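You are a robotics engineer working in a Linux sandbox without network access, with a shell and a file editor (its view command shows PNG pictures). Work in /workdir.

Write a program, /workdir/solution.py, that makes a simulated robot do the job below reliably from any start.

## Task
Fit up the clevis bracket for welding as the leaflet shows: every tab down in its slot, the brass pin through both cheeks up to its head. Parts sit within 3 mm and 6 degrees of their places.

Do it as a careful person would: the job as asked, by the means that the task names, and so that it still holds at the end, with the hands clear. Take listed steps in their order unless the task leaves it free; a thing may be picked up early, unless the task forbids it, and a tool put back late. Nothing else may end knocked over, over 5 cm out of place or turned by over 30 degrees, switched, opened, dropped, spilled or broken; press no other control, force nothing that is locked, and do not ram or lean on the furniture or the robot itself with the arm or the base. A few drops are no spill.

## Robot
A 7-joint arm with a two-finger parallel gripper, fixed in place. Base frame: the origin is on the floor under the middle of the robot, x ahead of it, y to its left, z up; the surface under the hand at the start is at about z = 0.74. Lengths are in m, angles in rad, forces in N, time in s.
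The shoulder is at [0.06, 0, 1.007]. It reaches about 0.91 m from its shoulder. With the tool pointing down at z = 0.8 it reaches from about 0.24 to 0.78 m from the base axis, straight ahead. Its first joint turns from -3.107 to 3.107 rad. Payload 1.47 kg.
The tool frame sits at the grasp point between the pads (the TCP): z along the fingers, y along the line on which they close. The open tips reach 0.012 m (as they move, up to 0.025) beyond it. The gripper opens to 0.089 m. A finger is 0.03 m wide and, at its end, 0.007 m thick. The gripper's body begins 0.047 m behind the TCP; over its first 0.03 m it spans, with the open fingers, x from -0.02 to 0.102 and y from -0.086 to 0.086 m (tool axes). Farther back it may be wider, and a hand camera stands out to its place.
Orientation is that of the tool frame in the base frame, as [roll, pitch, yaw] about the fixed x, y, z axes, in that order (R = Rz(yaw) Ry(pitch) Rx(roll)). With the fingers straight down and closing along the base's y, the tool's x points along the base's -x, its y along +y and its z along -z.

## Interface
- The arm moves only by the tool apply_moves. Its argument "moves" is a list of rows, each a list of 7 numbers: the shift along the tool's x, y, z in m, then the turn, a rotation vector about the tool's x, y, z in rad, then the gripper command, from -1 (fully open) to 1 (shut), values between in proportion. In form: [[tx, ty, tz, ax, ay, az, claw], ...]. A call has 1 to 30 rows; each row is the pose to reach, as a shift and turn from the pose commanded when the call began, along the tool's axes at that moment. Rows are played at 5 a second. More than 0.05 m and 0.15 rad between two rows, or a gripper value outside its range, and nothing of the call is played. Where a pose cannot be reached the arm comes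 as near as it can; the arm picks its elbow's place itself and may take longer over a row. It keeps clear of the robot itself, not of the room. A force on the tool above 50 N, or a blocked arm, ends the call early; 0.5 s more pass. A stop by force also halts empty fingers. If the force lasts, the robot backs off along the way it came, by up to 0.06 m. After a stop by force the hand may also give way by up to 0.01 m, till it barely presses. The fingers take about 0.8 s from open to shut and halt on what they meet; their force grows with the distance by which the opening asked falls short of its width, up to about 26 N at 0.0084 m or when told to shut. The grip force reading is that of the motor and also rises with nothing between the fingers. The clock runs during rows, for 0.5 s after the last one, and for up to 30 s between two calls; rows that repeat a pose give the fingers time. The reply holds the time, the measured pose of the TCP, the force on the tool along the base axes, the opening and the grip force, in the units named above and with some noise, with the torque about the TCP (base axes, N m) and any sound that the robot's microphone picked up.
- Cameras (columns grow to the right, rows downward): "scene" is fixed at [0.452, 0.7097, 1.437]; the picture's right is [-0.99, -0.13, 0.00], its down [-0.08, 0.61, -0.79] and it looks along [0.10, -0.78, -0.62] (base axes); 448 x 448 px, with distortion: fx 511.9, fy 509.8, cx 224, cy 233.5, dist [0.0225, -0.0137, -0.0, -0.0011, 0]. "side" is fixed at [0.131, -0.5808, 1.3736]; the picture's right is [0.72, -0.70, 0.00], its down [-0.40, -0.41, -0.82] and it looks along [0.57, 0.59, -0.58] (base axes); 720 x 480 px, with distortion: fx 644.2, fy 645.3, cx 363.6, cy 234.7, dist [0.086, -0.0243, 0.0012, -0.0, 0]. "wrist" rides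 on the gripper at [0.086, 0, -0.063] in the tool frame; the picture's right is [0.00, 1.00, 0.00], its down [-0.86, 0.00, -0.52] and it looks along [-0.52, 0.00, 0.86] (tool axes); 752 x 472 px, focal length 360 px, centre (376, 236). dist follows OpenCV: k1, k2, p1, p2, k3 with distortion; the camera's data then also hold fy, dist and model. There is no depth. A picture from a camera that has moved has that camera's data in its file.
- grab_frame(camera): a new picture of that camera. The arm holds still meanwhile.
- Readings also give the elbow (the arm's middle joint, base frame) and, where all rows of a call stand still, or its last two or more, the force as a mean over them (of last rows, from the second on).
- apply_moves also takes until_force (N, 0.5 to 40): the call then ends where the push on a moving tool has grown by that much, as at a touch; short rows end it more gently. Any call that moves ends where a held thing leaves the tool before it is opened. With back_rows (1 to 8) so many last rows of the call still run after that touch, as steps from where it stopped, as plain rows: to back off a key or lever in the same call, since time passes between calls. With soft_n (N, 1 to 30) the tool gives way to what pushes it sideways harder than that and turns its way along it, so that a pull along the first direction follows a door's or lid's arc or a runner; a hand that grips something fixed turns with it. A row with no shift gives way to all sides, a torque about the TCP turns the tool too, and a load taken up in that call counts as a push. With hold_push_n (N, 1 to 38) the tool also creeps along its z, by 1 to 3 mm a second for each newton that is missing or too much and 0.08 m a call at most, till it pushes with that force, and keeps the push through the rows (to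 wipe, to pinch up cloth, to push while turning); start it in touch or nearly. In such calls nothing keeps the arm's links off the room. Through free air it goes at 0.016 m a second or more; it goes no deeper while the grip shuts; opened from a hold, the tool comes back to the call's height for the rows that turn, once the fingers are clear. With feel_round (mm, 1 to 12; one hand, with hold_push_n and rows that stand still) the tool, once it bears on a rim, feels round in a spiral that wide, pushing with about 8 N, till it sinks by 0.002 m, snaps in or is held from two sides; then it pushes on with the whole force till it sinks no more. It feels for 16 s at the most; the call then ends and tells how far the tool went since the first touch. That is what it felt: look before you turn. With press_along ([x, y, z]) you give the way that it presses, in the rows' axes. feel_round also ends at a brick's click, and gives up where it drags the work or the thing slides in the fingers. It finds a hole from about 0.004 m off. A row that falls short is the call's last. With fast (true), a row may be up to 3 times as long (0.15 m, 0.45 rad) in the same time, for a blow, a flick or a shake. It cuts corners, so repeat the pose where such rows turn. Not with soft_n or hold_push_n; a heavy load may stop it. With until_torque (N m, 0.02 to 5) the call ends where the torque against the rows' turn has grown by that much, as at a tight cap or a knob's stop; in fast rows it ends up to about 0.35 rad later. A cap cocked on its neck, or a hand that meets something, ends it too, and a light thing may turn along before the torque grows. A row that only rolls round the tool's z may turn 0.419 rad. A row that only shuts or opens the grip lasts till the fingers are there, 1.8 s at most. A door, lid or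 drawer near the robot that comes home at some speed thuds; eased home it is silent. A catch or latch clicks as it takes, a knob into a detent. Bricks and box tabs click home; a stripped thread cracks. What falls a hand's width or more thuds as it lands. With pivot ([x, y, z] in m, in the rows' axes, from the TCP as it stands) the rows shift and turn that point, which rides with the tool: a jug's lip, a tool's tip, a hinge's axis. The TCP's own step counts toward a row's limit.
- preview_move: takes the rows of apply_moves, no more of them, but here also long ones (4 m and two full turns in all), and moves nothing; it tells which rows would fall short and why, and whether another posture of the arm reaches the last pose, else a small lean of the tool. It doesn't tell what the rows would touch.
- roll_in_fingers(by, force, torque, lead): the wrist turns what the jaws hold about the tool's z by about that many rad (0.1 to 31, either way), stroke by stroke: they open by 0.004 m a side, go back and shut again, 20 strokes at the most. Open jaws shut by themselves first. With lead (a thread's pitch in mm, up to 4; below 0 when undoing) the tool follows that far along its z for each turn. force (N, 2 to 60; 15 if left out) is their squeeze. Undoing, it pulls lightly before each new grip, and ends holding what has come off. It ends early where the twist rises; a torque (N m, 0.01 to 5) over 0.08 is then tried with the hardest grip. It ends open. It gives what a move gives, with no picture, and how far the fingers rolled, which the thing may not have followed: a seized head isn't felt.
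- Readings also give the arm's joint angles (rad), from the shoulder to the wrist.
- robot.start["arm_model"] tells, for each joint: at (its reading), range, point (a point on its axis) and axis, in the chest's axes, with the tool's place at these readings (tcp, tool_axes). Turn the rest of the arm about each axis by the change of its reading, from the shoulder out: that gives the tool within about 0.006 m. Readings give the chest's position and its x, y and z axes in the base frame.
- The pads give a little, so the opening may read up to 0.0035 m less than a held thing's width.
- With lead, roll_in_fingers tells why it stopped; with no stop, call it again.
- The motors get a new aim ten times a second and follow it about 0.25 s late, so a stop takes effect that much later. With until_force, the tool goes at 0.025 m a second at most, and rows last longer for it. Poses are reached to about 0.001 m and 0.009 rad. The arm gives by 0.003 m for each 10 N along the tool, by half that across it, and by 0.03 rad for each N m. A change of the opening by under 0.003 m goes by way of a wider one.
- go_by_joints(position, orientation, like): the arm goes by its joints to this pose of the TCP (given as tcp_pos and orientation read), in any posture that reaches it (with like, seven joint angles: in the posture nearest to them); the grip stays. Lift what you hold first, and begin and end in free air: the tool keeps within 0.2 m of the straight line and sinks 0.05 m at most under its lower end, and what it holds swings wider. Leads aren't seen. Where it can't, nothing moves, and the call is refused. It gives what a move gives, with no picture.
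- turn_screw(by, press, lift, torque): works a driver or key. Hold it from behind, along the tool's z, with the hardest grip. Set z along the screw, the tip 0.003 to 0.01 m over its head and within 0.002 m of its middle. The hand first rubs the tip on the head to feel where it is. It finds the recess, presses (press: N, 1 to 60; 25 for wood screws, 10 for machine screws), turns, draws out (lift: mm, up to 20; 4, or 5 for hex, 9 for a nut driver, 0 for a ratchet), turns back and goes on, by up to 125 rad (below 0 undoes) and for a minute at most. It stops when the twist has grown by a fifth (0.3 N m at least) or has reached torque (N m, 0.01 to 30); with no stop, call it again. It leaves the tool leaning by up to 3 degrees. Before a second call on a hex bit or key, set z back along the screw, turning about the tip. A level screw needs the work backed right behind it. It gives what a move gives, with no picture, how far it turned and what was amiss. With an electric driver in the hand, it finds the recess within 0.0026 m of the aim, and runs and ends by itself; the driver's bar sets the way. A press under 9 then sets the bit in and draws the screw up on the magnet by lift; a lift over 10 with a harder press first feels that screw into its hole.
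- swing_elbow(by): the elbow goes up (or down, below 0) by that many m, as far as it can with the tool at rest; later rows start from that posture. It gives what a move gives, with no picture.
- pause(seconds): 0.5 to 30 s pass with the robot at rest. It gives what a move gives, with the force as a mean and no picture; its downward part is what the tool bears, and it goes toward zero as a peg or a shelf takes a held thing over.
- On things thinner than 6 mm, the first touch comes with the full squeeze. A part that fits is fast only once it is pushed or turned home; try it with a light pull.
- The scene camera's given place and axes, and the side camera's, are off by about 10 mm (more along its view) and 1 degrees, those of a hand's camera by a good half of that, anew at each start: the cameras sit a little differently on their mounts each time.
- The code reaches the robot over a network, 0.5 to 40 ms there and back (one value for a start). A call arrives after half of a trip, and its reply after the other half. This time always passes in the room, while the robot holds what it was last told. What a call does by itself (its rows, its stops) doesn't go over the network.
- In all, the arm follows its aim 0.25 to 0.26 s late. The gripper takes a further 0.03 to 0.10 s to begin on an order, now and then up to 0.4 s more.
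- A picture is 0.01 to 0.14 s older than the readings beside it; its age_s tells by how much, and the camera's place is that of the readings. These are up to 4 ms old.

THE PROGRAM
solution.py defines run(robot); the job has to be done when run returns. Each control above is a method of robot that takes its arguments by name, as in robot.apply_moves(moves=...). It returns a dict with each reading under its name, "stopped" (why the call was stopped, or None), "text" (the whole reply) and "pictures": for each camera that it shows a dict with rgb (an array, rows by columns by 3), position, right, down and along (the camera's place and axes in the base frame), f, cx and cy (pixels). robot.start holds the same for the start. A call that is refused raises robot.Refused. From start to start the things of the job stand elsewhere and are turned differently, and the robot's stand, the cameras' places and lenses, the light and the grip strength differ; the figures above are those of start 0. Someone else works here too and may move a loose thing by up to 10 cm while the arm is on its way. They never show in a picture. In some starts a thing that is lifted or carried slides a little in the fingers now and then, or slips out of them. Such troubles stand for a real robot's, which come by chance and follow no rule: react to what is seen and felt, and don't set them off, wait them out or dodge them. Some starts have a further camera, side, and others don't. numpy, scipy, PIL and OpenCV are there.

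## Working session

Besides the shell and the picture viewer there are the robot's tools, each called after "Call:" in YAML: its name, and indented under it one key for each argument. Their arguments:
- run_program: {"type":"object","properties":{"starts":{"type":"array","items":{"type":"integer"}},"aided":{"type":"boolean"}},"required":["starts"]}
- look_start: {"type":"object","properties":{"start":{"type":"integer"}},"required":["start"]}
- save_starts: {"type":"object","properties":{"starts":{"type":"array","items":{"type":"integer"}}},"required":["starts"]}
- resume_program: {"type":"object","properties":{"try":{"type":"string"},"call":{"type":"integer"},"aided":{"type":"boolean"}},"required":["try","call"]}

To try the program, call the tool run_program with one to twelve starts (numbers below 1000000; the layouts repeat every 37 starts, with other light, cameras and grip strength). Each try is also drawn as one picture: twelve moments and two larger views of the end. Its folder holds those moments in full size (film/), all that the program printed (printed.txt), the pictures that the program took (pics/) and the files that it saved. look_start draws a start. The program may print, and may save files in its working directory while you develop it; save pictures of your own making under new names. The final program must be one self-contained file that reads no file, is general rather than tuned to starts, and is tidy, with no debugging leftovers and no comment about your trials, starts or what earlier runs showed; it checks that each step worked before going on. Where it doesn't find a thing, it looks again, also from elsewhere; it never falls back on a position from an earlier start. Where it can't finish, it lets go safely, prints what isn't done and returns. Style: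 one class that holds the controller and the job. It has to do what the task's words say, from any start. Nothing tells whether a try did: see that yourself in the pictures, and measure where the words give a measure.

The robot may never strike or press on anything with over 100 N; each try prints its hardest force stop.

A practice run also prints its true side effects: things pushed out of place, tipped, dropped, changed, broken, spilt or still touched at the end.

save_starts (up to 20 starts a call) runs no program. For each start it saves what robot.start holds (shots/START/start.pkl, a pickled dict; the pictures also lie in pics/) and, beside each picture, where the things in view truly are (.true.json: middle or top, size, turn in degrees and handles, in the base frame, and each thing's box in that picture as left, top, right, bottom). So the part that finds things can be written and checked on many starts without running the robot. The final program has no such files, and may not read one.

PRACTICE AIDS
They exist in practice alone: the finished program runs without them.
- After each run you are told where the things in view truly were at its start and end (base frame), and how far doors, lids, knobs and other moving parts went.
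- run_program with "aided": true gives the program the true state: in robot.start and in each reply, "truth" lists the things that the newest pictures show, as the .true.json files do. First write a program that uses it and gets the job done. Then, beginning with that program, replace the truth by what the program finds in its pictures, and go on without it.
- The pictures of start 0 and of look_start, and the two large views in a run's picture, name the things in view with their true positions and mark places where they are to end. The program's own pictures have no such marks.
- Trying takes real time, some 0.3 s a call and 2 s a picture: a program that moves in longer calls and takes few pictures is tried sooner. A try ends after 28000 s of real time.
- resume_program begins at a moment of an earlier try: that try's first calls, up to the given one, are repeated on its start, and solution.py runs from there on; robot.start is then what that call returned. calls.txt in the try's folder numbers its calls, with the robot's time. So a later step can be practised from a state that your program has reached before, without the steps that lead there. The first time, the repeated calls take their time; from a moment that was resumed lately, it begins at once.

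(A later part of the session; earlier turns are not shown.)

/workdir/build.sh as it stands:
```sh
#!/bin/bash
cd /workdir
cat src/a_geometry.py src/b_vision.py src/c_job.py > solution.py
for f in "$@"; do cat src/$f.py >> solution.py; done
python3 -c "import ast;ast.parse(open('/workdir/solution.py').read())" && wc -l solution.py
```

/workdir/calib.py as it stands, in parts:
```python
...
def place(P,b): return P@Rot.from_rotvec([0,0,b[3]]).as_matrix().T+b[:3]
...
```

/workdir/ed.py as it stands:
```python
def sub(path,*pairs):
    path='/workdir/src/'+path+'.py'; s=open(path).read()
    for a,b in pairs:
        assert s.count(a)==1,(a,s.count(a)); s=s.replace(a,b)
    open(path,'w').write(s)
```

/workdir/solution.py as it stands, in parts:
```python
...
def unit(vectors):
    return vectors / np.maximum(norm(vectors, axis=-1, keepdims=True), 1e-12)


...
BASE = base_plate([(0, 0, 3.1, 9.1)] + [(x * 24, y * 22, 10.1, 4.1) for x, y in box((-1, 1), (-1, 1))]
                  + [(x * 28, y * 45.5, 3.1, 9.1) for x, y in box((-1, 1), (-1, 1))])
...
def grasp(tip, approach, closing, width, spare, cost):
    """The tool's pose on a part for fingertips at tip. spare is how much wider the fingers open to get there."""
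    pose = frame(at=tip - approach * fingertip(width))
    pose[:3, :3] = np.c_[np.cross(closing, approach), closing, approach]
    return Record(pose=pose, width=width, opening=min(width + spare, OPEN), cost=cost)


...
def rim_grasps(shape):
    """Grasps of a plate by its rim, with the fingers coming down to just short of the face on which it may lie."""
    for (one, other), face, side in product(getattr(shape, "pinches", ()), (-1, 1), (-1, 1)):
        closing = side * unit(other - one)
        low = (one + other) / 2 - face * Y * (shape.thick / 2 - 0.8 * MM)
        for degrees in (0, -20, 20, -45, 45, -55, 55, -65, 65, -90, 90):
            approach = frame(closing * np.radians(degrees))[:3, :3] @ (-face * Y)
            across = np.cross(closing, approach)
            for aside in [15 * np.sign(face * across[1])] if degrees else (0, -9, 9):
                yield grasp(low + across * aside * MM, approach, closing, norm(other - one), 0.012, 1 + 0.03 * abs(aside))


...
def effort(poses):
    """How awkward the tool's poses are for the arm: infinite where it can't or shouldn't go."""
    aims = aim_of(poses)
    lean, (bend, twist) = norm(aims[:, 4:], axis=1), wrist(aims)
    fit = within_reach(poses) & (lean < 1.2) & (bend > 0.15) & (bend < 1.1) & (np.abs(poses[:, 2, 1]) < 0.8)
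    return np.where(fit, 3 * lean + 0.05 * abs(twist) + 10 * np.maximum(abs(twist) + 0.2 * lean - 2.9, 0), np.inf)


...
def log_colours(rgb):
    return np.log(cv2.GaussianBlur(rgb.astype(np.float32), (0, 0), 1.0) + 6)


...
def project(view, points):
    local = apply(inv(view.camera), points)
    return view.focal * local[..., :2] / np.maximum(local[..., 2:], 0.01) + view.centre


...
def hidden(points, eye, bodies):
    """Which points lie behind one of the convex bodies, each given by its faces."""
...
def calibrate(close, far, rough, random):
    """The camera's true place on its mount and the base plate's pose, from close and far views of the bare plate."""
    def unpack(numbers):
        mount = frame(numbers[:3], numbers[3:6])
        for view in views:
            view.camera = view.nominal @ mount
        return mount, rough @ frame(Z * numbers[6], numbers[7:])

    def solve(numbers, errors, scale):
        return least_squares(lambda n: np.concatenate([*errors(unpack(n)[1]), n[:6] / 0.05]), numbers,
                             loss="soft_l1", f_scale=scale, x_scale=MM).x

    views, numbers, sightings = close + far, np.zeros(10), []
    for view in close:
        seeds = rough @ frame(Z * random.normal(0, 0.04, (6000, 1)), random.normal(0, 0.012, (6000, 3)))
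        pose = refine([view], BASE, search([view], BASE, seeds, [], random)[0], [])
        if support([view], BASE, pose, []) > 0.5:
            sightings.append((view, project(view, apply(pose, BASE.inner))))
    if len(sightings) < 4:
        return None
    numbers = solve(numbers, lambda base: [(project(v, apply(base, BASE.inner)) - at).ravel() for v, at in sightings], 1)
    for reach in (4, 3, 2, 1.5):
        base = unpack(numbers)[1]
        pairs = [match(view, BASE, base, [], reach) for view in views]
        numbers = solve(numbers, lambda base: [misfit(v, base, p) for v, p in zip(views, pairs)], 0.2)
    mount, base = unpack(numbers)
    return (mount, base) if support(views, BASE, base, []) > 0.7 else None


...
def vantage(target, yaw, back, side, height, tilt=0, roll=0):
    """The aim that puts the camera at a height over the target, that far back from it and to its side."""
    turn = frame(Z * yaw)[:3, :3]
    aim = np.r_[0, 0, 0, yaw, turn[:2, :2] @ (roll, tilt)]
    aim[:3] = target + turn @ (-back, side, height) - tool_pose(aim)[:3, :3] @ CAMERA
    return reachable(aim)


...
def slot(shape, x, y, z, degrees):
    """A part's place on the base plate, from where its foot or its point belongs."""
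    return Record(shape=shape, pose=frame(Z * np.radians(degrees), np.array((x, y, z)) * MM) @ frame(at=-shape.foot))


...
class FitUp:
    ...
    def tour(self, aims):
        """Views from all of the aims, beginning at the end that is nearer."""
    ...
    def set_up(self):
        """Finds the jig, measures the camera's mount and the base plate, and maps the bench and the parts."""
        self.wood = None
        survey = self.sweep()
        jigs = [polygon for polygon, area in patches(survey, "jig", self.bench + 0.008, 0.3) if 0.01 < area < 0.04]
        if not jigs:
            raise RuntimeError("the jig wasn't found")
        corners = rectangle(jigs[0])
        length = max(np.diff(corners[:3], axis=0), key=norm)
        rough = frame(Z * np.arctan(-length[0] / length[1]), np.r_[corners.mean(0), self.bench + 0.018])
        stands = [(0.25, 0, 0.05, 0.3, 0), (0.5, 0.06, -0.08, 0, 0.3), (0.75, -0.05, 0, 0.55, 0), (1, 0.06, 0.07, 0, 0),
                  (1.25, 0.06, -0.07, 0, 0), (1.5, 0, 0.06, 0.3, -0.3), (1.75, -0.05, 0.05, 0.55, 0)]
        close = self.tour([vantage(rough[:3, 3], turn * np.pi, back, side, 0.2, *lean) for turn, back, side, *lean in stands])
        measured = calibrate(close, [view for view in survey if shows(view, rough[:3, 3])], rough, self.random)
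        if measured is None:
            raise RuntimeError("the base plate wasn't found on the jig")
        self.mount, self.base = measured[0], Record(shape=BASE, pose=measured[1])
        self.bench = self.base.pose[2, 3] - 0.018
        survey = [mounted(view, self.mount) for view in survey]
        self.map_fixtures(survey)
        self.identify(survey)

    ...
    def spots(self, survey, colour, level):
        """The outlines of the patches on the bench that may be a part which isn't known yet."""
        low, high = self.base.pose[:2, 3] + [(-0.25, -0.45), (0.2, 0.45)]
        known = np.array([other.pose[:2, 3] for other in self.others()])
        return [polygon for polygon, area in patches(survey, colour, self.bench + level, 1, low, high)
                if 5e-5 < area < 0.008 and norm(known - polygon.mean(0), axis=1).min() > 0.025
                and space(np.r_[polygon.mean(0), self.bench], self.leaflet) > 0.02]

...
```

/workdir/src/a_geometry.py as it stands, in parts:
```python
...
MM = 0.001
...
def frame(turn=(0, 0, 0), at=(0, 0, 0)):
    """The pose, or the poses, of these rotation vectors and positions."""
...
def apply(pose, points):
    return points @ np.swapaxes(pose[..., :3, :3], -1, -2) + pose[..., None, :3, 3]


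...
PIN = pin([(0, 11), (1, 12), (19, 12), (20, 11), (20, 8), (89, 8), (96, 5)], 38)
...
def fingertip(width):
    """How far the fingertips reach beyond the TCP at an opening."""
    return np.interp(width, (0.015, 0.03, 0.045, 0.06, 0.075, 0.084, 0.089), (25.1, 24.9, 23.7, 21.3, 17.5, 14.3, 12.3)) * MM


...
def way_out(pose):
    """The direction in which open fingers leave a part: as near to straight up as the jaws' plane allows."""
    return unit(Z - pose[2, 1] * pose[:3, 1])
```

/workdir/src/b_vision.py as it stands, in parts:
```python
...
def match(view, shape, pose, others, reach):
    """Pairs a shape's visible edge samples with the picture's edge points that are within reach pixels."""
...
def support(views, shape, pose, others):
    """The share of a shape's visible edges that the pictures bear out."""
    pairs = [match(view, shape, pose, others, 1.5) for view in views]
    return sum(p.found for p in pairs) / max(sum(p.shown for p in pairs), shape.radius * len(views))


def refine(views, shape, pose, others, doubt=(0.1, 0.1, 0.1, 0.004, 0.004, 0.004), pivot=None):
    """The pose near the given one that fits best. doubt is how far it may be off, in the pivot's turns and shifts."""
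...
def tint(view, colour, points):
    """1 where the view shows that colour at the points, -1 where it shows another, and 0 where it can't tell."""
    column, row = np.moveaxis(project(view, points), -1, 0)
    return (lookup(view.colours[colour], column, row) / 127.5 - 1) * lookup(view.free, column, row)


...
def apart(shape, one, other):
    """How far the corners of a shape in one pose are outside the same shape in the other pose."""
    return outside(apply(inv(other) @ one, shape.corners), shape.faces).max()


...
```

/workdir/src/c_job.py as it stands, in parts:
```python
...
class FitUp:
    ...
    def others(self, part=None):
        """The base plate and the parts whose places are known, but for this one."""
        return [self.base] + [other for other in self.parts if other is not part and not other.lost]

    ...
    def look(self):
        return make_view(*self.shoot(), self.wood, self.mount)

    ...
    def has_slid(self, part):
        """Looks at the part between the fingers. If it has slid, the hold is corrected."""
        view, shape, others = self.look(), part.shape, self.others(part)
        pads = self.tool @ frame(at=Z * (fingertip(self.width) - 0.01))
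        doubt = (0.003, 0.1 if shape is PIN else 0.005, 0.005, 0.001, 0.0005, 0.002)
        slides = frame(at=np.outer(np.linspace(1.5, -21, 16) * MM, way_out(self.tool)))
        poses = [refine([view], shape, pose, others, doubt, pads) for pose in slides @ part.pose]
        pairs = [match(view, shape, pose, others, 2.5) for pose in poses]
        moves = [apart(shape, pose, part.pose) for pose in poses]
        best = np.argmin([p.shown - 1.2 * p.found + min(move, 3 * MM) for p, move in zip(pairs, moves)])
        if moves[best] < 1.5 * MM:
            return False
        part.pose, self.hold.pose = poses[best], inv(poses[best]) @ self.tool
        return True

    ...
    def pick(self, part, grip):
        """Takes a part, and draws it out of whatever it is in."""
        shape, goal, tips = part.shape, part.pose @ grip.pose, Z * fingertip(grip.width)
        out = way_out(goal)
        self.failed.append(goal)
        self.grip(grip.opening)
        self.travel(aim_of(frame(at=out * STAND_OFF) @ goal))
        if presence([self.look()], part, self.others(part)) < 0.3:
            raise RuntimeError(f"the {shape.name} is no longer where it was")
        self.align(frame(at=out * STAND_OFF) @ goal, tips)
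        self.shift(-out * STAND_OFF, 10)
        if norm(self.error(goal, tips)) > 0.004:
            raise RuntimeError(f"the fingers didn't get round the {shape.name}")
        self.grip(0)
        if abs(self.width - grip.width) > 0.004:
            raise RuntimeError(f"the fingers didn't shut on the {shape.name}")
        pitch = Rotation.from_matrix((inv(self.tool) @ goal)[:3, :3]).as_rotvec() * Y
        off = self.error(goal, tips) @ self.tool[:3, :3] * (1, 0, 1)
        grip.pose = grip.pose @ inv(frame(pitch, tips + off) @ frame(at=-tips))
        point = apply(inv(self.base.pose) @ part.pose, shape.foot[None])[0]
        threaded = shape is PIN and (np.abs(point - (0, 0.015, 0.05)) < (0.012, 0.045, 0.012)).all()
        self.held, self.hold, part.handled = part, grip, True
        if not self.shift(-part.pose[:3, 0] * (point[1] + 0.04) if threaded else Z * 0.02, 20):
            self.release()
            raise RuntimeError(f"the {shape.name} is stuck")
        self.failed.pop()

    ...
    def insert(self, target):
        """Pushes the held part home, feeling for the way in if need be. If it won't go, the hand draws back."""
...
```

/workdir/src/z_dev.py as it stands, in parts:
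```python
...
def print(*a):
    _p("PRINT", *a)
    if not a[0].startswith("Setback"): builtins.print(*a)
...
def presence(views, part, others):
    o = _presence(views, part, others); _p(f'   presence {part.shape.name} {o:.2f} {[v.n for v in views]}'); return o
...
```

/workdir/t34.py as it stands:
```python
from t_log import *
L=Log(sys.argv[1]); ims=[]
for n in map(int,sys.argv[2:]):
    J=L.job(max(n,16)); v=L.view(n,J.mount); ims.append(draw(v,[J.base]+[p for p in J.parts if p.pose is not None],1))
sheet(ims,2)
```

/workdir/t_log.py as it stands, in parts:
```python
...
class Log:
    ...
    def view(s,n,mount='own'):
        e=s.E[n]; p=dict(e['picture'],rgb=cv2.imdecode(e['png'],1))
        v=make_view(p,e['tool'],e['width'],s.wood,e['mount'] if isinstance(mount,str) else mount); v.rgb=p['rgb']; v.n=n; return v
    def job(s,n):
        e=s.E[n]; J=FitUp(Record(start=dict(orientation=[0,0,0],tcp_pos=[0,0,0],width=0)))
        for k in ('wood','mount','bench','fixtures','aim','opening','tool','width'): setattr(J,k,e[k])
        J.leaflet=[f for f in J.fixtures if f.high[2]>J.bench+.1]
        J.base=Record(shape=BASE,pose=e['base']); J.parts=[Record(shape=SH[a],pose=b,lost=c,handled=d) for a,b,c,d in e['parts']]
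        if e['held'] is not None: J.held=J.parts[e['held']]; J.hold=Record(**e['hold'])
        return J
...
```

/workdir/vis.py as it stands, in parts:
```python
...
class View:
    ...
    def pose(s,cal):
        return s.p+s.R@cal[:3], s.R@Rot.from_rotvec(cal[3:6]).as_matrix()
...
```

View /workdir/v/a.png

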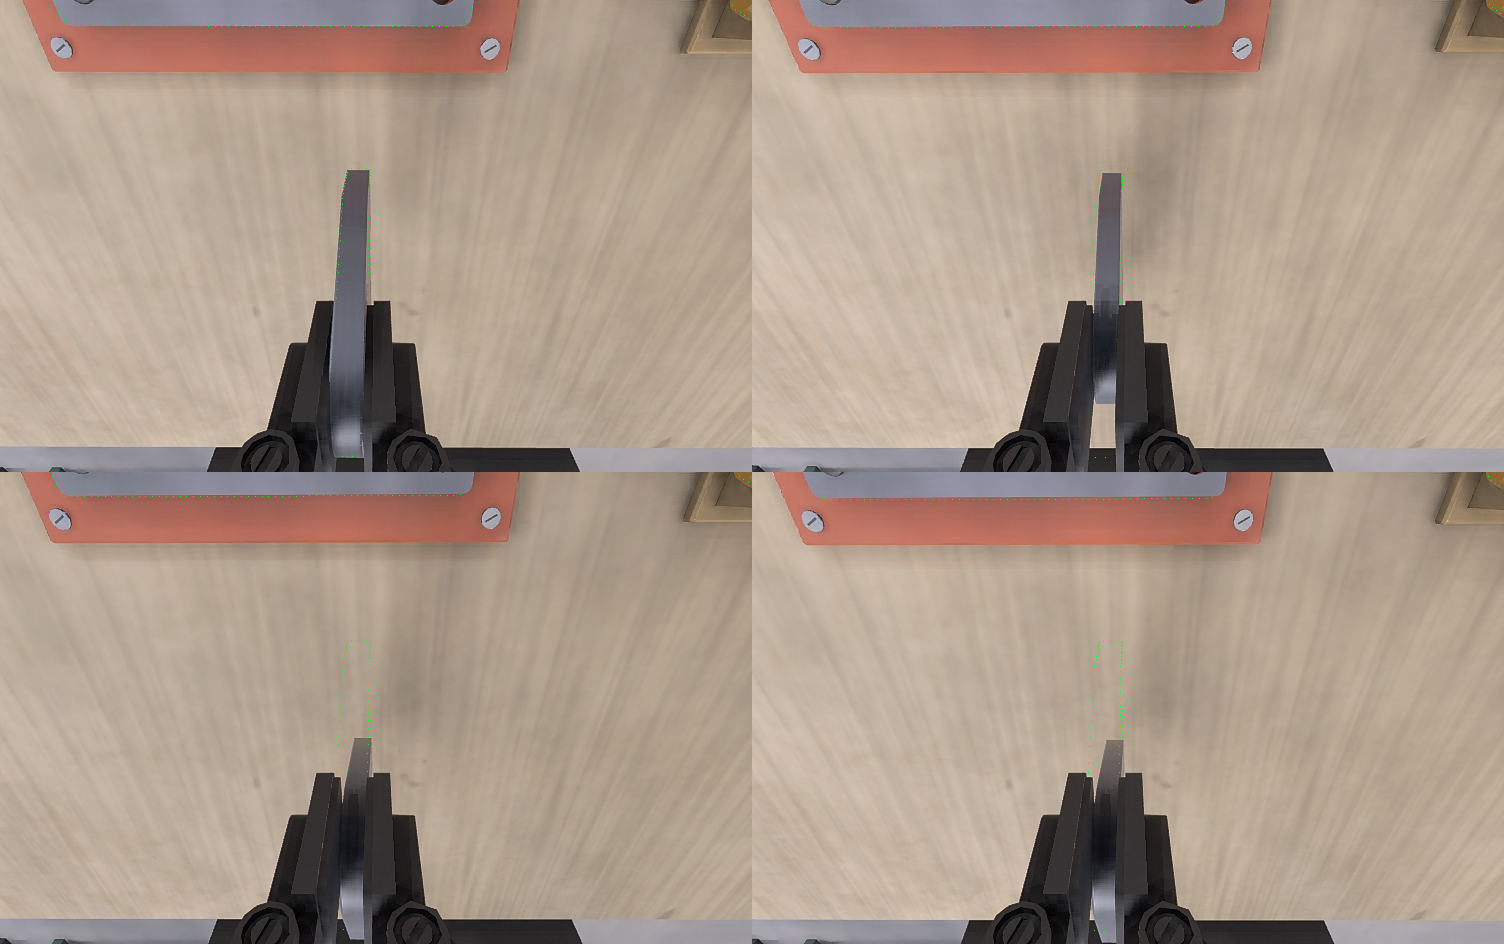

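```bash
cd /workdir && cat > t42.py <<'E'
from t_log import *
import glob,os
for d in sorted(glob.glob('/workdir/runs/02[012]_*')):
    name=os.path.basename(d)
    if not os.path.exists(d+'/log.pkl'): continue
    L=Log(name); out=[]
    for n,e in L.E.items():
        if e['held'] is None: continue
        J=L.job(n); v=L.view(n); part=J.held; J.look=lambda v=v:v
        before=part.pose.copy()
        try: o=J.has_slid(part)
        except RuntimeError: o='lost'
        oth=J.others(part)
        s=support([v],part.shape,part.pose,oth); m=match(v,part.shape,part.pose,oth,2.5)
        p=presence([v],part,oth)
        T=[t for t in e['truth'] if part.shape.name in t['name']]
        c=apply(part.pose,(part.shape.corners.min(0)+part.shape.corners.max(0))[None]/2)[0]
        err=min([norm(t['centre']-c) for t in T],default=-1)*1000
        print(name,n,part.shape.name,'rim' if J.hold.width>part.shape.thick else 'face',o,f'{m.found/max(m.shown,1e-9):.2f} shown {m.shown*1000:.0f} pres {p:.2f} err {err:.1f}')
E
python3 t42.py > o1.txt 2>&1; wc -l o1.txt; sort -k6,6n o1.txt | head -40; echo; sort -k12,12nr o1.txt | head -24
```

```text
266 o1.txt
022_start135 61 gusset face False 0.00 shown 21 pres 0.00 err 2.6
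022_start138 68 gusset face False 0.00 shown 26 pres 0.05 err 1.4
022_start133 130 gusset face False 0.03 shown 24 pres 0.08 err 2.4
021_start11 69 gusset face False 0.06 shown 24 pres 0.00 err 2.2
022_start133 94 gusset rim False 0.09 shown 88 pres 0.22 err 1.6
022_start133 32 cheek face False 0.10 shown 99 pres 0.07 err 35.7
020_start9 52 gusset face False 0.11 shown 27 pres 0.54 err 2.0
021_start11 80 pin face False 0.11 shown 175 pres 0.76 err 0.4
022_start131 52 gusset face False 0.11 shown 26 pres 0.91 err 2.1
022_start133 31 cheek face False 0.11 shown 103 pres 0.08 err 35.4
022_start133 33 cheek face False 0.11 shown 99 pres 0.07 err 35.9
021_start15 102 pin face False 0.12 shown 180 pres 0.71 err 1.5
022_start133 150 pin face False 0.12 shown 176 pres 0.69 err 1.4
022_start133 30 cheek face False 0.12 shown 103 pres 0.08 err 35.9
022_start135 84 pin face False 0.12 shown 170 pres 0.74 err 1.1
021_start14 79 pin face False 0.14 shown 168 pres 0.79 err 0.9
022_start134 120 gusset rim False 0.14 shown 128 pres 0.88 err 1.0
020_start9 87 pin face False 0.20 shown 185 pres 0.77 err 2.1
020_start25 60 gusset face False 0.21 shown 21 pres 0.85 err 1.1
021_start14 68 gusset face False 0.24 shown 24 pres 0.86 err 0.8
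020_start18 45 gusset face False 0.25 shown 18 pres 0.16 err 1.5
021_start11 44 gusset face False 0.25 shown 24 pres 0.32 err 1.8
022_start121 83 gusset face False 0.25 shown 24 pres 0.22 err 2.1
021_start5 52 gusset face False 0.29 shown 21 pres 0.59 err 0.8
021_start6 45 gusset face False 0.30 shown 20 pres 0.60 err 0.9
020_start9 60 gusset face False 0.31 shown 23 pres 0.48 err 1.3
020_start9 76 gusset face False 0.31 shown 24 pres 0.16 err 1.6
021_start15 44 gusset face False 0.31 shown 24 pres 0.60 err 1.2
022_start120 125 gusset rim False 0.33 shown 126 pres 0.48 err 1.3
022_start124 60 gusset face False 0.33 shown 26 pres 0.26 err 2.1
022_start133 110 gusset face False 0.33 shown 24 pres 0.29 err 2.2
022_start137 61 gusset face False 0.35 shown 21 pres 0.21 err 1.5
020_start19 79 pin face False 0.36 shown 163 pres 0.77 err 1.7
022_start133 29 cheek face False 0.38 shown 103 pres 0.27 err 23.8
022_start120 152 pin face False 0.39 shown 173 pres 0.72 err 1.8
022_start121 121 pin face False 0.42 shown 191 pres 0.70 err 1.2
022_start122 20 web face False 0.42 shown 18 pres 0.24 err 2.2
022_start124 68 gusset face False 0.44 shown 21 pres 0.38 err 1.9
020_start9 20 web face False 0.45 shown 17 pres 0.18 err 1.8
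020_start16 36 cheek face False 0.47 shown 103 pres 0.53 err 1.7

022_start133 30 cheek face False 0.12 shown 103 pres 0.08 err 35.9
022_start133 33 cheek face False 0.11 shown 99 pres 0.07 err 35.9
022_start133 32 cheek face False 0.10 shown 99 pres 0.07 err 35.7
022_start133 31 cheek face False 0.11 shown 103 pres 0.08 err 35.4
022_start133 29 cheek face False 0.38 shown 103 pres 0.27 err 23.8
020_start18 20 web face True 0.87 shown 22 pres 0.76 err 3.9
022_start134 148 gusset face True 1.00 shown 31 pres 1.00 err 3.2
022_start134 149 gusset face False 1.00 shown 30 pres 1.00 err 3.1
020_start2 61 gusset face True 1.00 shown 27 pres 0.88 err 3.0
020_start18 21 web face False 0.87 shown 22 pres 0.76 err 2.9
020_start2 62 gusset face False 0.95 shown 30 pres 0.83 err 2.8
021_start11 52 gusset face True 0.92 shown 58 pres 0.85 err 2.8
022_start121 75 gusset rim False 1.00 shown 92 pres 0.97 err 2.8
022_start134 20 web face True 1.00 shown 26 pres 0.98 err 2.7
022_start121 30 cheek face False 1.00 shown 98 pres 1.00 err 2.6
022_start122 79 pin face True 0.84 shown 185 pres 0.74 err 2.6
022_start124 79 pin face False 0.69 shown 169 pres 0.77 err 2.6
022_start135 61 gusset face False 0.00 shown 21 pres 0.00 err 2.6
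022_start134 49 cheek face False 1.00 shown 110 pres 1.00 err 2.5
020_start18 77 gusset face True 1.00 shown 23 pres 0.85 err 2.4
022_start131 108 pin face False 0.62 shown 167 pres 0.76 err 2.4
022_start132 68 gusset face True 0.91 shown 35 pres 0.78 err 2.4
022_start133 130 gusset face False 0.03 shown 24 pres 0.08 err 2.4
022_start133 28 cheek face False 0.96 shown 103 pres 0.95 err 2.4
```

```bash
cd /workdir && cat > t43.py <<'E'
from t_log import *
import glob,os
for d in sorted(glob.glob('/workdir/runs/0[12][012789]_*')):
    name=os.path.basename(d)
    if not os.path.exists(d+'/log.pkl') or name<'018': continue
    try: L=Log(name)
    except Exception: continue
    for n,e in L.E.items():
        if e['held'] is None: continue
        self=J=L.job(n); view=v=L.view(n); part=J.held; shape=part.shape; others=J.others(part)
        pads = self.tool @ frame(at=Z * (fingertip(self.width) - 0.01))
        doubt = (0.003, 0.1 if shape is PIN else 0.005, 0.005, 0.001, 0.0005, 0.002)
        slides = frame(at=np.outer(np.linspace(1.5, -21, 16) * MM, way_out(self.tool)))
        poses = [refine([view], shape, pose, others, doubt, pads) for pose in slides @ part.pose]
        pairs = [match(view, shape, pose, others, 2.5) for pose in poses]
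        moves = [apart(shape, pose, part.pose) for pose in poses]
        best = np.argmin([p.shown - 1.2 * p.found + min(move, 3 * MM) for p, move in zip(pairs, moves)])
        m=pairs[best]
        T=[t for t in e['truth'] if part.shape.name in t['name']]
        c=apply(poses[best],(part.shape.corners.min(0)+part.shape.corners.max(0))[None]/2)[0]
        err=min([norm(t['centre']-c) for t in T],default=-1)*1000
        inner=apply(poses[best],shape.inner); t=tint(v,shape.colour,inner)
        print(name,n,part.shape.name,'rim' if J.hold.width>part.shape.thick else 'face',f'{moves[best]*1000:.1f} {m.found/max(m.shown,1e-9):.2f} shown {m.shown*1000:.0f} wrong {(t<0).sum()}/{(t!=0).sum()} err {err:.1f}')
E
python3 t43.py > o1.txt 2>&1; wc -l o1.txt; sort -k6,6n o1.txt | head -24; echo; sort -k12,12nr o1.txt | head -16; echo;  sort -k5,5nr o1.txt | head -16
```

```text
302 o1.txt
022_start133 31 cheek face 1.5 0.13 shown 100 wrong 2/9 err 35.8
022_start133 30 cheek face 1.5 0.14 shown 100 wrong 2/9 err 36.2
022_start133 32 cheek face 1.4 0.14 shown 100 wrong 2/9 err 36.0
022_start133 33 cheek face 1.3 0.14 shown 99 wrong 2/9 err 36.1
022_start135 61 gusset face 1.4 0.17 shown 18 wrong 0/6 err 1.6
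022_start133 130 gusset face 1.4 0.23 shown 20 wrong 0/6 err 1.7
021_start11 69 gusset face 1.4 0.44 shown 24 wrong 0/6 err 1.9
022_start133 29 cheek face 1.4 0.47 shown 100 wrong 1/9 err 24.5
022_start121 83 gusset face 1.4 0.50 shown 18 wrong 0/6 err 1.8
022_start138 52 gusset face 0.5 0.50 shown 24 wrong 0/6 err 1.5
022_start138 20 web face 0.1 0.53 shown 20 wrong 0/6 err 0.9
020_start9 76 gusset face 0.5 0.56 shown 24 wrong 0/6 err 1.3
021_start15 20 web face 0.1 0.59 shown 15 wrong 0/6 err 1.3
020_start9 20 web face 0.2 0.62 shown 17 wrong 0/6 err 1.7
022_start120 20 web face 0.2 0.65 shown 17 wrong 0/6 err 0.9
022_start124 20 web face 0.1 0.68 shown 20 wrong 0/6 err 0.9
022_start124 52 gusset face 0.3 0.70 shown 24 wrong 0/6 err 1.6
022_start133 110 gusset face 1.0 0.70 shown 24 wrong 0/6 err 1.7
022_start138 68 gusset face 0.9 0.70 shown 24 wrong 0/6 err 0.3
022_start132 105 gusset face 2.1 0.71 shown 16 wrong 0/6 err 1.2
019_start0 85 cheek rim 1.6 0.73 shown 306 wrong 0/9 err 2.8
019_start0 40 cheek face 23.0 0.77 shown 107 wrong 0/9 err 5.0
021_start10 60 gusset face 0.7 0.77 shown 23 wrong 0/6 err 1.0
021_start10 68 gusset face 0.5 0.77 shown 23 wrong 0/6 err 1.4

022_start133 30 cheek face 1.5 0.14 shown 100 wrong 2/9 err 36.2
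022_start133 33 cheek face 1.3 0.14 shown 99 wrong 2/9 err 36.1
022_start133 32 cheek face 1.4 0.14 shown 100 wrong 2/9 err 36.0
022_start133 31 cheek face 1.5 0.13 shown 100 wrong 2/9 err 35.8
022_start133 29 cheek face 1.4 0.47 shown 100 wrong 1/9 err 24.5
019_start0 40 cheek face 23.0 0.77 shown 107 wrong 0/9 err 5.0
019_start0 41 cheek face 0.5 0.86 shown 111 wrong 0/9 err 4.3
020_start18 20 web face 1.7 0.87 shown 22 wrong 0/6 err 3.9
020_start2 62 gusset face 0.5 1.00 shown 32 wrong 0/3 err 3.2
022_start134 148 gusset face 2.1 1.00 shown 31 wrong 0/6 err 3.2
020_start2 61 gusset face 5.4 1.00 shown 27 wrong 0/3 err 3.0
022_start121 75 gusset rim 0.2 1.00 shown 92 wrong 0/6 err 2.9
019_start0 85 cheek rim 1.6 0.73 shown 306 wrong 0/9 err 2.8
021_start11 52 gusset face 13.2 0.92 shown 58 wrong 0/6 err 2.8
020_start2 70 gusset face 1.2 1.00 shown 25 wrong 0/5 err 2.7
022_start134 20 web face 4.4 1.00 shown 26 wrong 0/6 err 2.7

019_start0 40 cheek face 23.0 0.77 shown 107 wrong 0/9 err 5.0
019_start0 240 gusset face 21.7 1.00 shown 53 wrong 0/6 err 1.4
022_start134 48 cheek face 21.5 1.00 shown 110 wrong 0/9 err 2.0
020_start2 36 cheek face 20.6 1.00 shown 126 wrong 0/9 err 1.9
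022_start121 20 web face 20.6 1.00 shown 42 wrong 0/6 err 1.5
021_start13 20 web face 18.4 1.00 shown 41 wrong 0/6 err 1.2
022_start137 69 gusset face 18.3 1.00 shown 48 wrong 0/6 err 1.0
022_start137 20 web face 17.8 1.00 shown 39 wrong 0/6 err 1.2
022_start121 38 cheek face 16.2 1.00 shown 111 wrong 0/9 err 1.9
021_start11 52 gusset face 13.2 0.92 shown 58 wrong 0/6 err 2.8
022_start135 44 gusset face 13.0 0.92 shown 53 wrong 0/6 err 1.2
021_start6 81 pin face 12.7 0.87 shown 176 wrong 0/9 err 1.1
022_start120 153 pin face 10.7 0.83 shown 183 wrong 0/9 err 2.3
022_start132 66 gusset face 6.5 0.82 shown 34 wrong 0/6 err 1.7
020_start2 61 gusset face 5.4 1.00 shown 27 wrong 0/3 err 3.0
022_start132 68 gusset face 5.3 0.91 shown 35 wrong 0/6 err 2.4
```

```bash
cd /workdir && python3 t34.py 022_start134 100 103 107 119; d=$(ls -d runs/022*134*); sed -n 452,470p $d/dbg.txt | cut -c1-200
```

```text
      fit gusset 0.79 [678.5 -54.1 760.6] [ 58.9 -87.3 145.7] from first 2.0mm views [116, 117, 118]
   found rel [  4.1 -53.3   3.6] [ 58.9 -87.3 145.7] cpu 1.5
      truth [0.681, -0.057, 0.761] -87.0 90 est-true [-0.9 -0.  -0.5]
PLAN gusset pick [ 0.681 -0.05   0.782  1.627  0.025  0.041] put [ 0.509 -0.053  0.764 -0.114 -0.     0.   ] width 0.043 cost 1.00 25 room 2.4 4.3 cpu 1.2
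  c433 t852 n3 [ 0.658 -0.066  0.891  1.484  0.     0.   ] e[ 0.3 -0.2 -1.3] w[-0. -1.  0.] F[0.0, -0.2, -0.2] q[-0.4  0.2  1.1  1.4] 0.0545 
  c434 t854 n6 [ 0.682 -0.05   0.827  1.627  0.025  0.041] e[-0.2  0.8  0.5] w[ 1.  3. -2.] F[0.1, -0.3, -0.1] q[-0.3  0.3  1.1  1.3] 0.0545 
   presence gusset 0.82 [119]
  c436 t855 n2 [ 0.683 -0.051  0.827  1.627  0.025  0.041] e[-0.2  0.2  0.1] w[ 1.  3. -2.] F[0.5, 0.3, 0.1] q[-0.3  0.3  1.1  1.3] 0.0545 
  c437 t856 n2 [ 0.683 -0.05   0.827  1.627  0.025  0.041] e[-0.2 -0.1 -0.1] w[ 1.  3. -2.] F[0.3, 0.5, 0.0] q[-0.3  0.3  1.1  1.3] 0.0545 
  c438 t858 n5 [ 0.681 -0.05   0.782  1.627  0.025  0.041] e[-1.4  0.1 -0.1] w[ 1.  3. -2.] F[-0.1, 1.0, 0.8] q[-0.3  0.3  1.   1.3] 0.0545 until_force=10 
  c439 t860 n3 [ 0.681 -0.05   0.782  1.627  0.025  0.041] e[-1.3 -0.3  1.2] w[ 1.  0. -2.] F[-0.3, 0.2, 2.6] q[-0.3  0.3  1.   1.3] 0.0428 
  c440 t861 n3 [ 0.681 -0.05   0.802  1.627  0.025  0.041] e[-0.9  0.6 -0.5] w[ 1. -1. -2.] F[-0.2, 0.0, -0.7] q[-0.3  0.3  1.   1.3] 0.0428 until_force=20 
   PICKED [ 0.5  0.  -1.1] [-0.   0.  -0.1]
PLAN gusset pick [ 0.68  -0.05   0.802  1.625  0.026  0.04 ] put [ 0.508 -0.053  0.765 -0.114 -0.    -0.001] width 0.043 cost 1.00 25 room 5.3 5.3 cpu 0.0
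  c442 t867 n23 [ 0.508 -0.053  0.799 -0.114 -0.    -0.001] e[-0.4  0.3  0.6] w[2. 1. 2.] F[0.0, 0.5, 0.5] q[-0.8  0.4  0.6  2.9] 0.0428 
   SLID False pic 120 [0. 0. 0.] [0. 0. 0.]
      truth [0.5, -0.052, 0.777] 174.0 88 est-true [ 0.9  0.3 -0.3]
  c444 t869 n4 [ 0.508 -0.053  0.799 -0.114 -0.    -0.001] e[-0.4  0.3  0.6] w[2. 1. 2.] F[0.4, 0.4, -0.8] q[-0.8  0.4  0.6  2.9] 0.0428 
  c445 t870 n2 [ 0.508 -0.053  0.787 -0.114 -0.    -0.001] e[-0.6 -0.   0.5] w[2. 1. 2.] F[1.7, 0.0, 0.9] q[-0.7  0.4  0.6  2.8] 0.0428 until_force=8 
```

View /workdir/v/a.png

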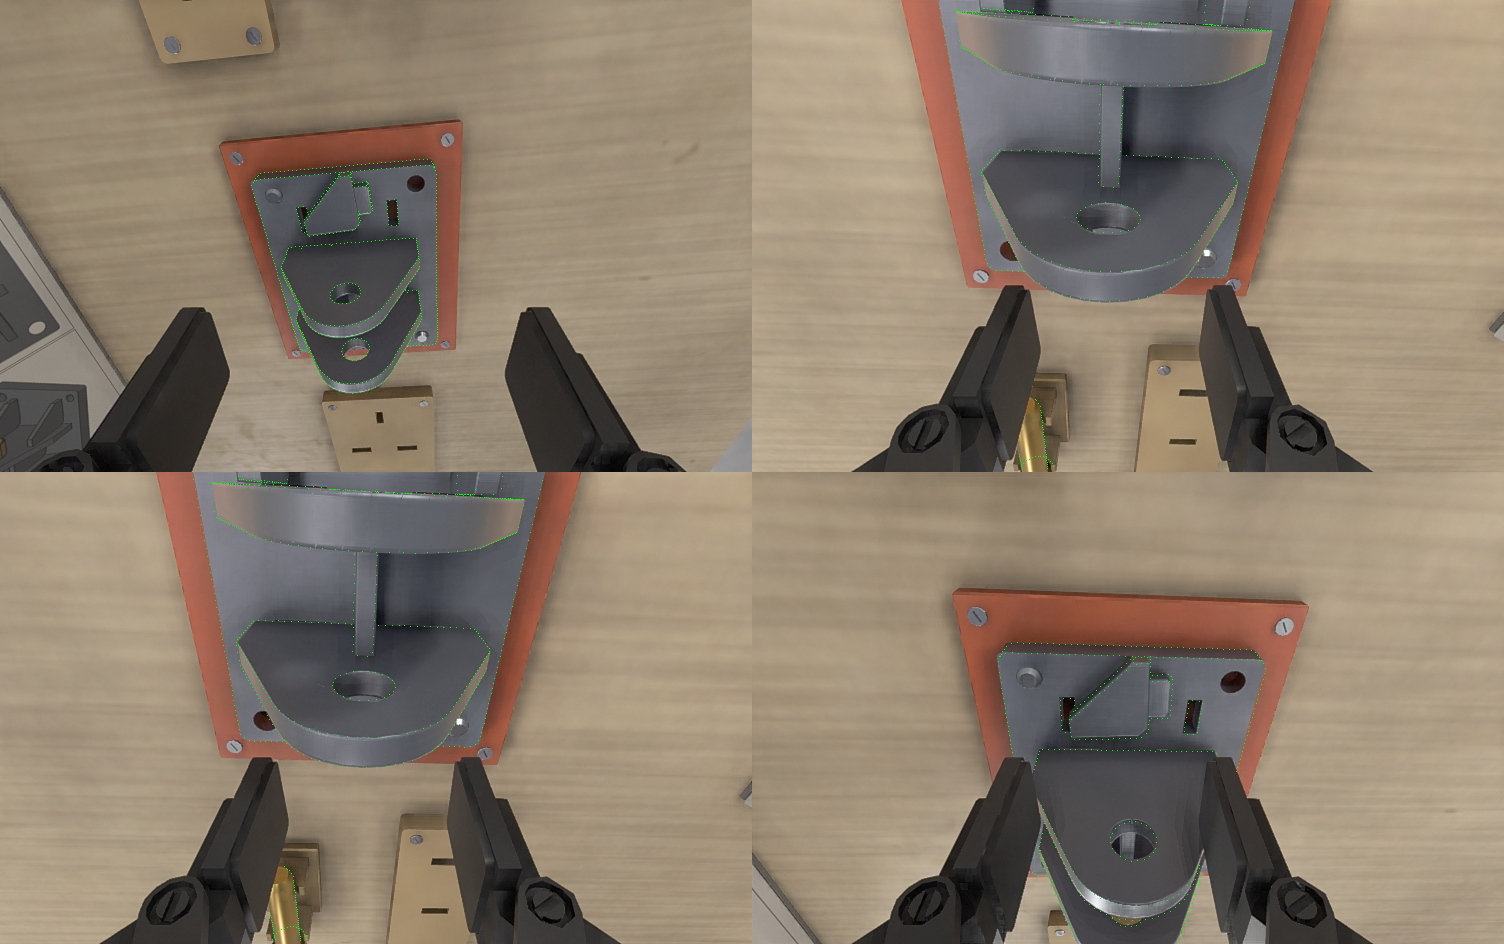

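```bash
cd /workdir && cat > /tmp/e1.py <<'E'
import sys; sys.path.insert(0,'/workdir')
from ed import sub
sub('c_job',
("""        slides = frame(at=np.outer(np.linspace(1.5, -21, 16) * MM, way_out(self.tool)))
""","""        slides = frame(at=np.outer(np.linspace(1.5, -25.5, 19) * MM, way_out(self.tool)))
"""),
("""        if moves[best] < 1.5 * MM:
""","""        if pairs[best].found < 0.6 * pairs[best].shown - 0.012:
            raise RuntimeError(f"the {shape.name} has turned in the fingers")
        if moves[best] < 1.5 * MM:
"""),
("""        if presence([self.look()], part, self.others(part)) < 0.3:
            raise RuntimeError(f"the {shape.name} is no longer where it was")
""","""        view, others = self.look(), self.others(part)
        if match(view, shape, part.pose, others, 1).shown > shape.radius and presence([view], part, others) < 0.3:
            raise RuntimeError(f"the {shape.name} is no longer where it was")
"""))
E
python3 /tmp/e1.py; cat src/[abc]_*.py | awk 'length>120 {print length": "$0}'; python3 t42.py > o2.txt 2>&1; grep -c . o2.txt; grep lost o2.txt;  sort -k12,12nr o2.txt | head -8; grep -c True o2.txt; cat runs/02[012]_*/dbg.txt | grep -c 'SLID True'
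```

```text
125:     return np.interp(width, (0.015, 0.03, 0.045, 0.06, 0.075, 0.084, 0.089), (25.1, 24.9, 23.7, 21.3, 17.5, 14.3, 12.3)) * MM
128:             yield grasp(X * head - up * deep * MM, -up, side * closing, shape.thick, 0.016, 0.15 * (13 - deep) + 3 * (side > 0))
122:                 yield grasp(low + across * aside * MM, approach, closing, norm(other - one), 0.012, 1 + 0.03 * abs(aside))
121:     """The outlines and areas of the patches at a height that have a colour in that share of the views, largest first."""
121:     numbers = solve(numbers, lambda base: [(project(v, apply(base, BASE.inner)) - at).ravel() for v, at in sightings], 1)
124:     tints = np.concatenate([tint(view, shape.colour, inner) * ~hidden(inner, view.camera[:3, 3], bodies) for view in views])
121:             self.wood = np.median([log_colours(picture["rgb"][:260:3, 200:550:3]) for picture, _, _ in shots], (0, 1, 2))
126:         close = self.tour([vantage(rough[:3, 3], turn * np.pi, back, side, 0.2, *lean) for turn, back, side, *lean in stands])
123:         middles = [polygon.mean(0) for level in (0.025, 0.005) for polygon in self.spots(survey, part.shape.colour, level)]
123:         """The targets in a slot. A part comes from lead to depth short of its pose, and is pushed along way from there."""
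129:         costs = np.array([np.where(by_rim & (target.cost == 0), np.inf, taking + target.cost + 1.5 * effort(target.pose @ poses))
121:         loose = [part for part in self.parts if part.shape is place.shape and not any(part is other for other in seated)]
266
022_start133 29 cheek face lost 0.38 shown 103 pres 0.27 err 23.8
022_start133 30 cheek face lost 0.12 shown 103 pres 0.08 err 35.9
022_start133 31 cheek face lost 0.11 shown 103 pres 0.08 err 35.4
022_start133 32 cheek face lost 0.10 shown 99 pres 0.07 err 35.7
022_start133 33 cheek face lost 0.11 shown 99 pres 0.07 err 35.9
022_start133 30 cheek face lost 0.12 shown 103 pres 0.08 err 35.9
022_start133 33 cheek face lost 0.11 shown 99 pres 0.07 err 35.9
022_start133 32 cheek face lost 0.10 shown 99 pres 0.07 err 35.7
022_start133 31 cheek face lost 0.11 shown 103 pres 0.08 err 35.4
022_start133 29 cheek face lost 0.38 shown 103 pres 0.27 err 23.8
022_start134 48 cheek face True 1.00 shown 114 pres 0.99 err 4.5
020_start18 20 web face True 0.87 shown 22 pres 0.76 err 3.9
022_start134 148 gusset face True 1.00 shown 31 pres 1.00 err 3.2
32
32
```

```bash
cd /workdir && cat > /tmp/e2.py <<'E'
import sys; sys.path.insert(0,'/workdir')
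from ed import sub
sub('a_geometry',
("""    return np.interp(width, (0.015, 0.03, 0.045, 0.06, 0.075, 0.084, 0.089), (25.1, 24.9, 23.7, 21.3, 17.5, 14.3, 12.3)) * MM
""","""    return np.interp(width / MM, (15, 30, 45, 60, 75, 84, 89), (25.1, 24.9, 23.7, 21.3, 17.5, 14.3, 12.3)) * MM
"""),
("""            yield grasp(X * head - up * deep * MM, -up, side * closing, shape.thick, 0.016, 0.15 * (13 - deep) + 3 * (side > 0))
""","""            cost = 0.15 * (13 - deep) + 3 * (side > 0)
            yield grasp(X * head - up * deep * MM, -up, side * closing, shape.thick, 0.016, cost)
"""),
("""        closing = side * unit(other - one)
""","""        closing, width = side * unit(other - one), norm(other - one)
"""),
("""approach, closing, norm(other - one), 0.012,""","""approach, closing, width, 0.012,"""))
sub('b_vision',
('''"""The outlines and areas of the patches at a height that have a colour in that share of the views, largest first."""''',
 '''"""Outlines and areas of the patches at a height that have a colour in that share of the views, largest first."""'''),
("""            sightings.append((view, project(view, apply(pose, BASE.inner))))
    if len(sightings) < 4:
        return None
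    numbers = solve(numbers, lambda base: [(project(v, apply(base, BASE.inner)) - at).ravel() for v, at in sightings], 1)
""","""            seen.append((view, project(view, apply(pose, BASE.inner))))
    if len(seen) < 4:
        return None
    numbers = solve(numbers, lambda base: [(project(v, apply(base, BASE.inner)) - at).ravel() for v, at in seen], 1)
"""),
("views, numbers, sightings = close","views, numbers, seen = close"),
("""    tints = np.concatenate([tint(view, shape.colour, inner) * ~hidden(inner, view.camera[:3, 3], bodies) for view in views])
""","""    tints = np.array([tint(view, shape.colour, inner) * ~hidden(inner, view.camera[:3, 3], bodies) for view in views])
"""))
sub('c_job',
("""            self.wood = np.median([log_colours(picture["rgb"][:260:3, 200:550:3]) for picture, _, _ in shots], (0, 1, 2))
""","""            self.wood = np.median([log_colours(shot[0]["rgb"][:260:3, 200:550:3]) for shot in shots], (0, 1, 2))
"""),
("""        stands = [(0.25, 0, 0.05, 0.3, 0), (0.5, 0.06, -0.08, 0, 0.3), (0.75, -0.05, 0, 0.55, 0), (1, 0.06, 0.07, 0, 0),
                  (1.25, 0.06, -0.07, 0, 0), (1.5, 0, 0.06, 0.3, -0.3), (1.75, -0.05, 0.05, 0.55, 0)]
        close = self.tour([vantage(rough[:3, 3], turn * np.pi, back, side, 0.2, *lean) for turn, back, side, *lean in stands])
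""","""        stands = [(0.25, 0, 0.05, 0.3, 0), (0.5, 0.06, -0.08, 0, 0.3), (0.75, -0.05, 0, 0.55, 0), (1, 0.06, 0.07, 0, 0),
                  (1.25, 0.06, -0.07, 0, 0), (1.5, 0, 0.06, 0.3, -0.3), (1.75, -0.05, 0.05, 0.55, 0)]
        close = self.tour([vantage(rough[:3, 3], turn * np.pi, back, side, 0.2, tilt, roll)
                           for turn, back, side, tilt, roll in stands])
"""),
("""        middles = [polygon.mean(0) for level in (0.025, 0.005) for polygon in self.spots(survey, part.shape.colour, level)]
""","""        middles = [spot.mean(0) for level in (0.025, 0.005) for spot in self.spots(survey, part.shape.colour, level)]
"""),
('''"""The targets in a slot. A part comes from lead to depth short of its pose, and is pushed along way from there."""''',
 '''"""The targets in a slot. A part comes from lead to depth short of its pose, then is pushed along way."""'''),
("""        costs = np.array([np.where(by_rim & (target.cost == 0), np.inf, taking + target.cost + 1.5 * effort(target.pose @ poses))
                          for target in targets])
""","""        costs = np.array([taking + target.cost + 1.5 * effort(target.pose @ poses) for target in targets])
        costs[np.outer([target.cost == 0 for target in targets], by_rim)] = np.inf
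"""),
("""        loose = [part for part in self.parts if part.shape is place.shape and not any(part is other for other in seated)]
""","""        loose = [part for part in self.parts if part.shape is place.shape and all(part is not one for one in seated)]
"""))
E
python3 /tmp/e2.py; cat src/[abc]_*.py | awk 'length>120 {print length": "$0}'; ./build.sh; python3 -m pyflakes solution.py 2>&1 | head; python3 -m pycodestyle --max-line-length=120 solution.py 2>&1 | head; grep -n '#' solution.py
```

```text
1194 solution.py
python3.13: No module named pyflakes
python3.13: No module named pycodestyle
24:# Geometry
90:# The drawings
141:# The hand
224:# Grasps
281:# Seeing
610:# Keeping clear
659:# The job
689:    # Moving
780:    # Looking
950:    # Planning
1043:    # Handling
1135:    # The steps
```

```bash
cd /workdir && python3 - <<'E'
from ed import sub
sub('c_job',("faults, tries = (RuntimeError, self.robot.Refused), Counter()","faults, tries = (RuntimeError, ValueError, self.robot.Refused), Counter()"))
E
./build.sh z_dev
```

```text
1289 solution.py
```

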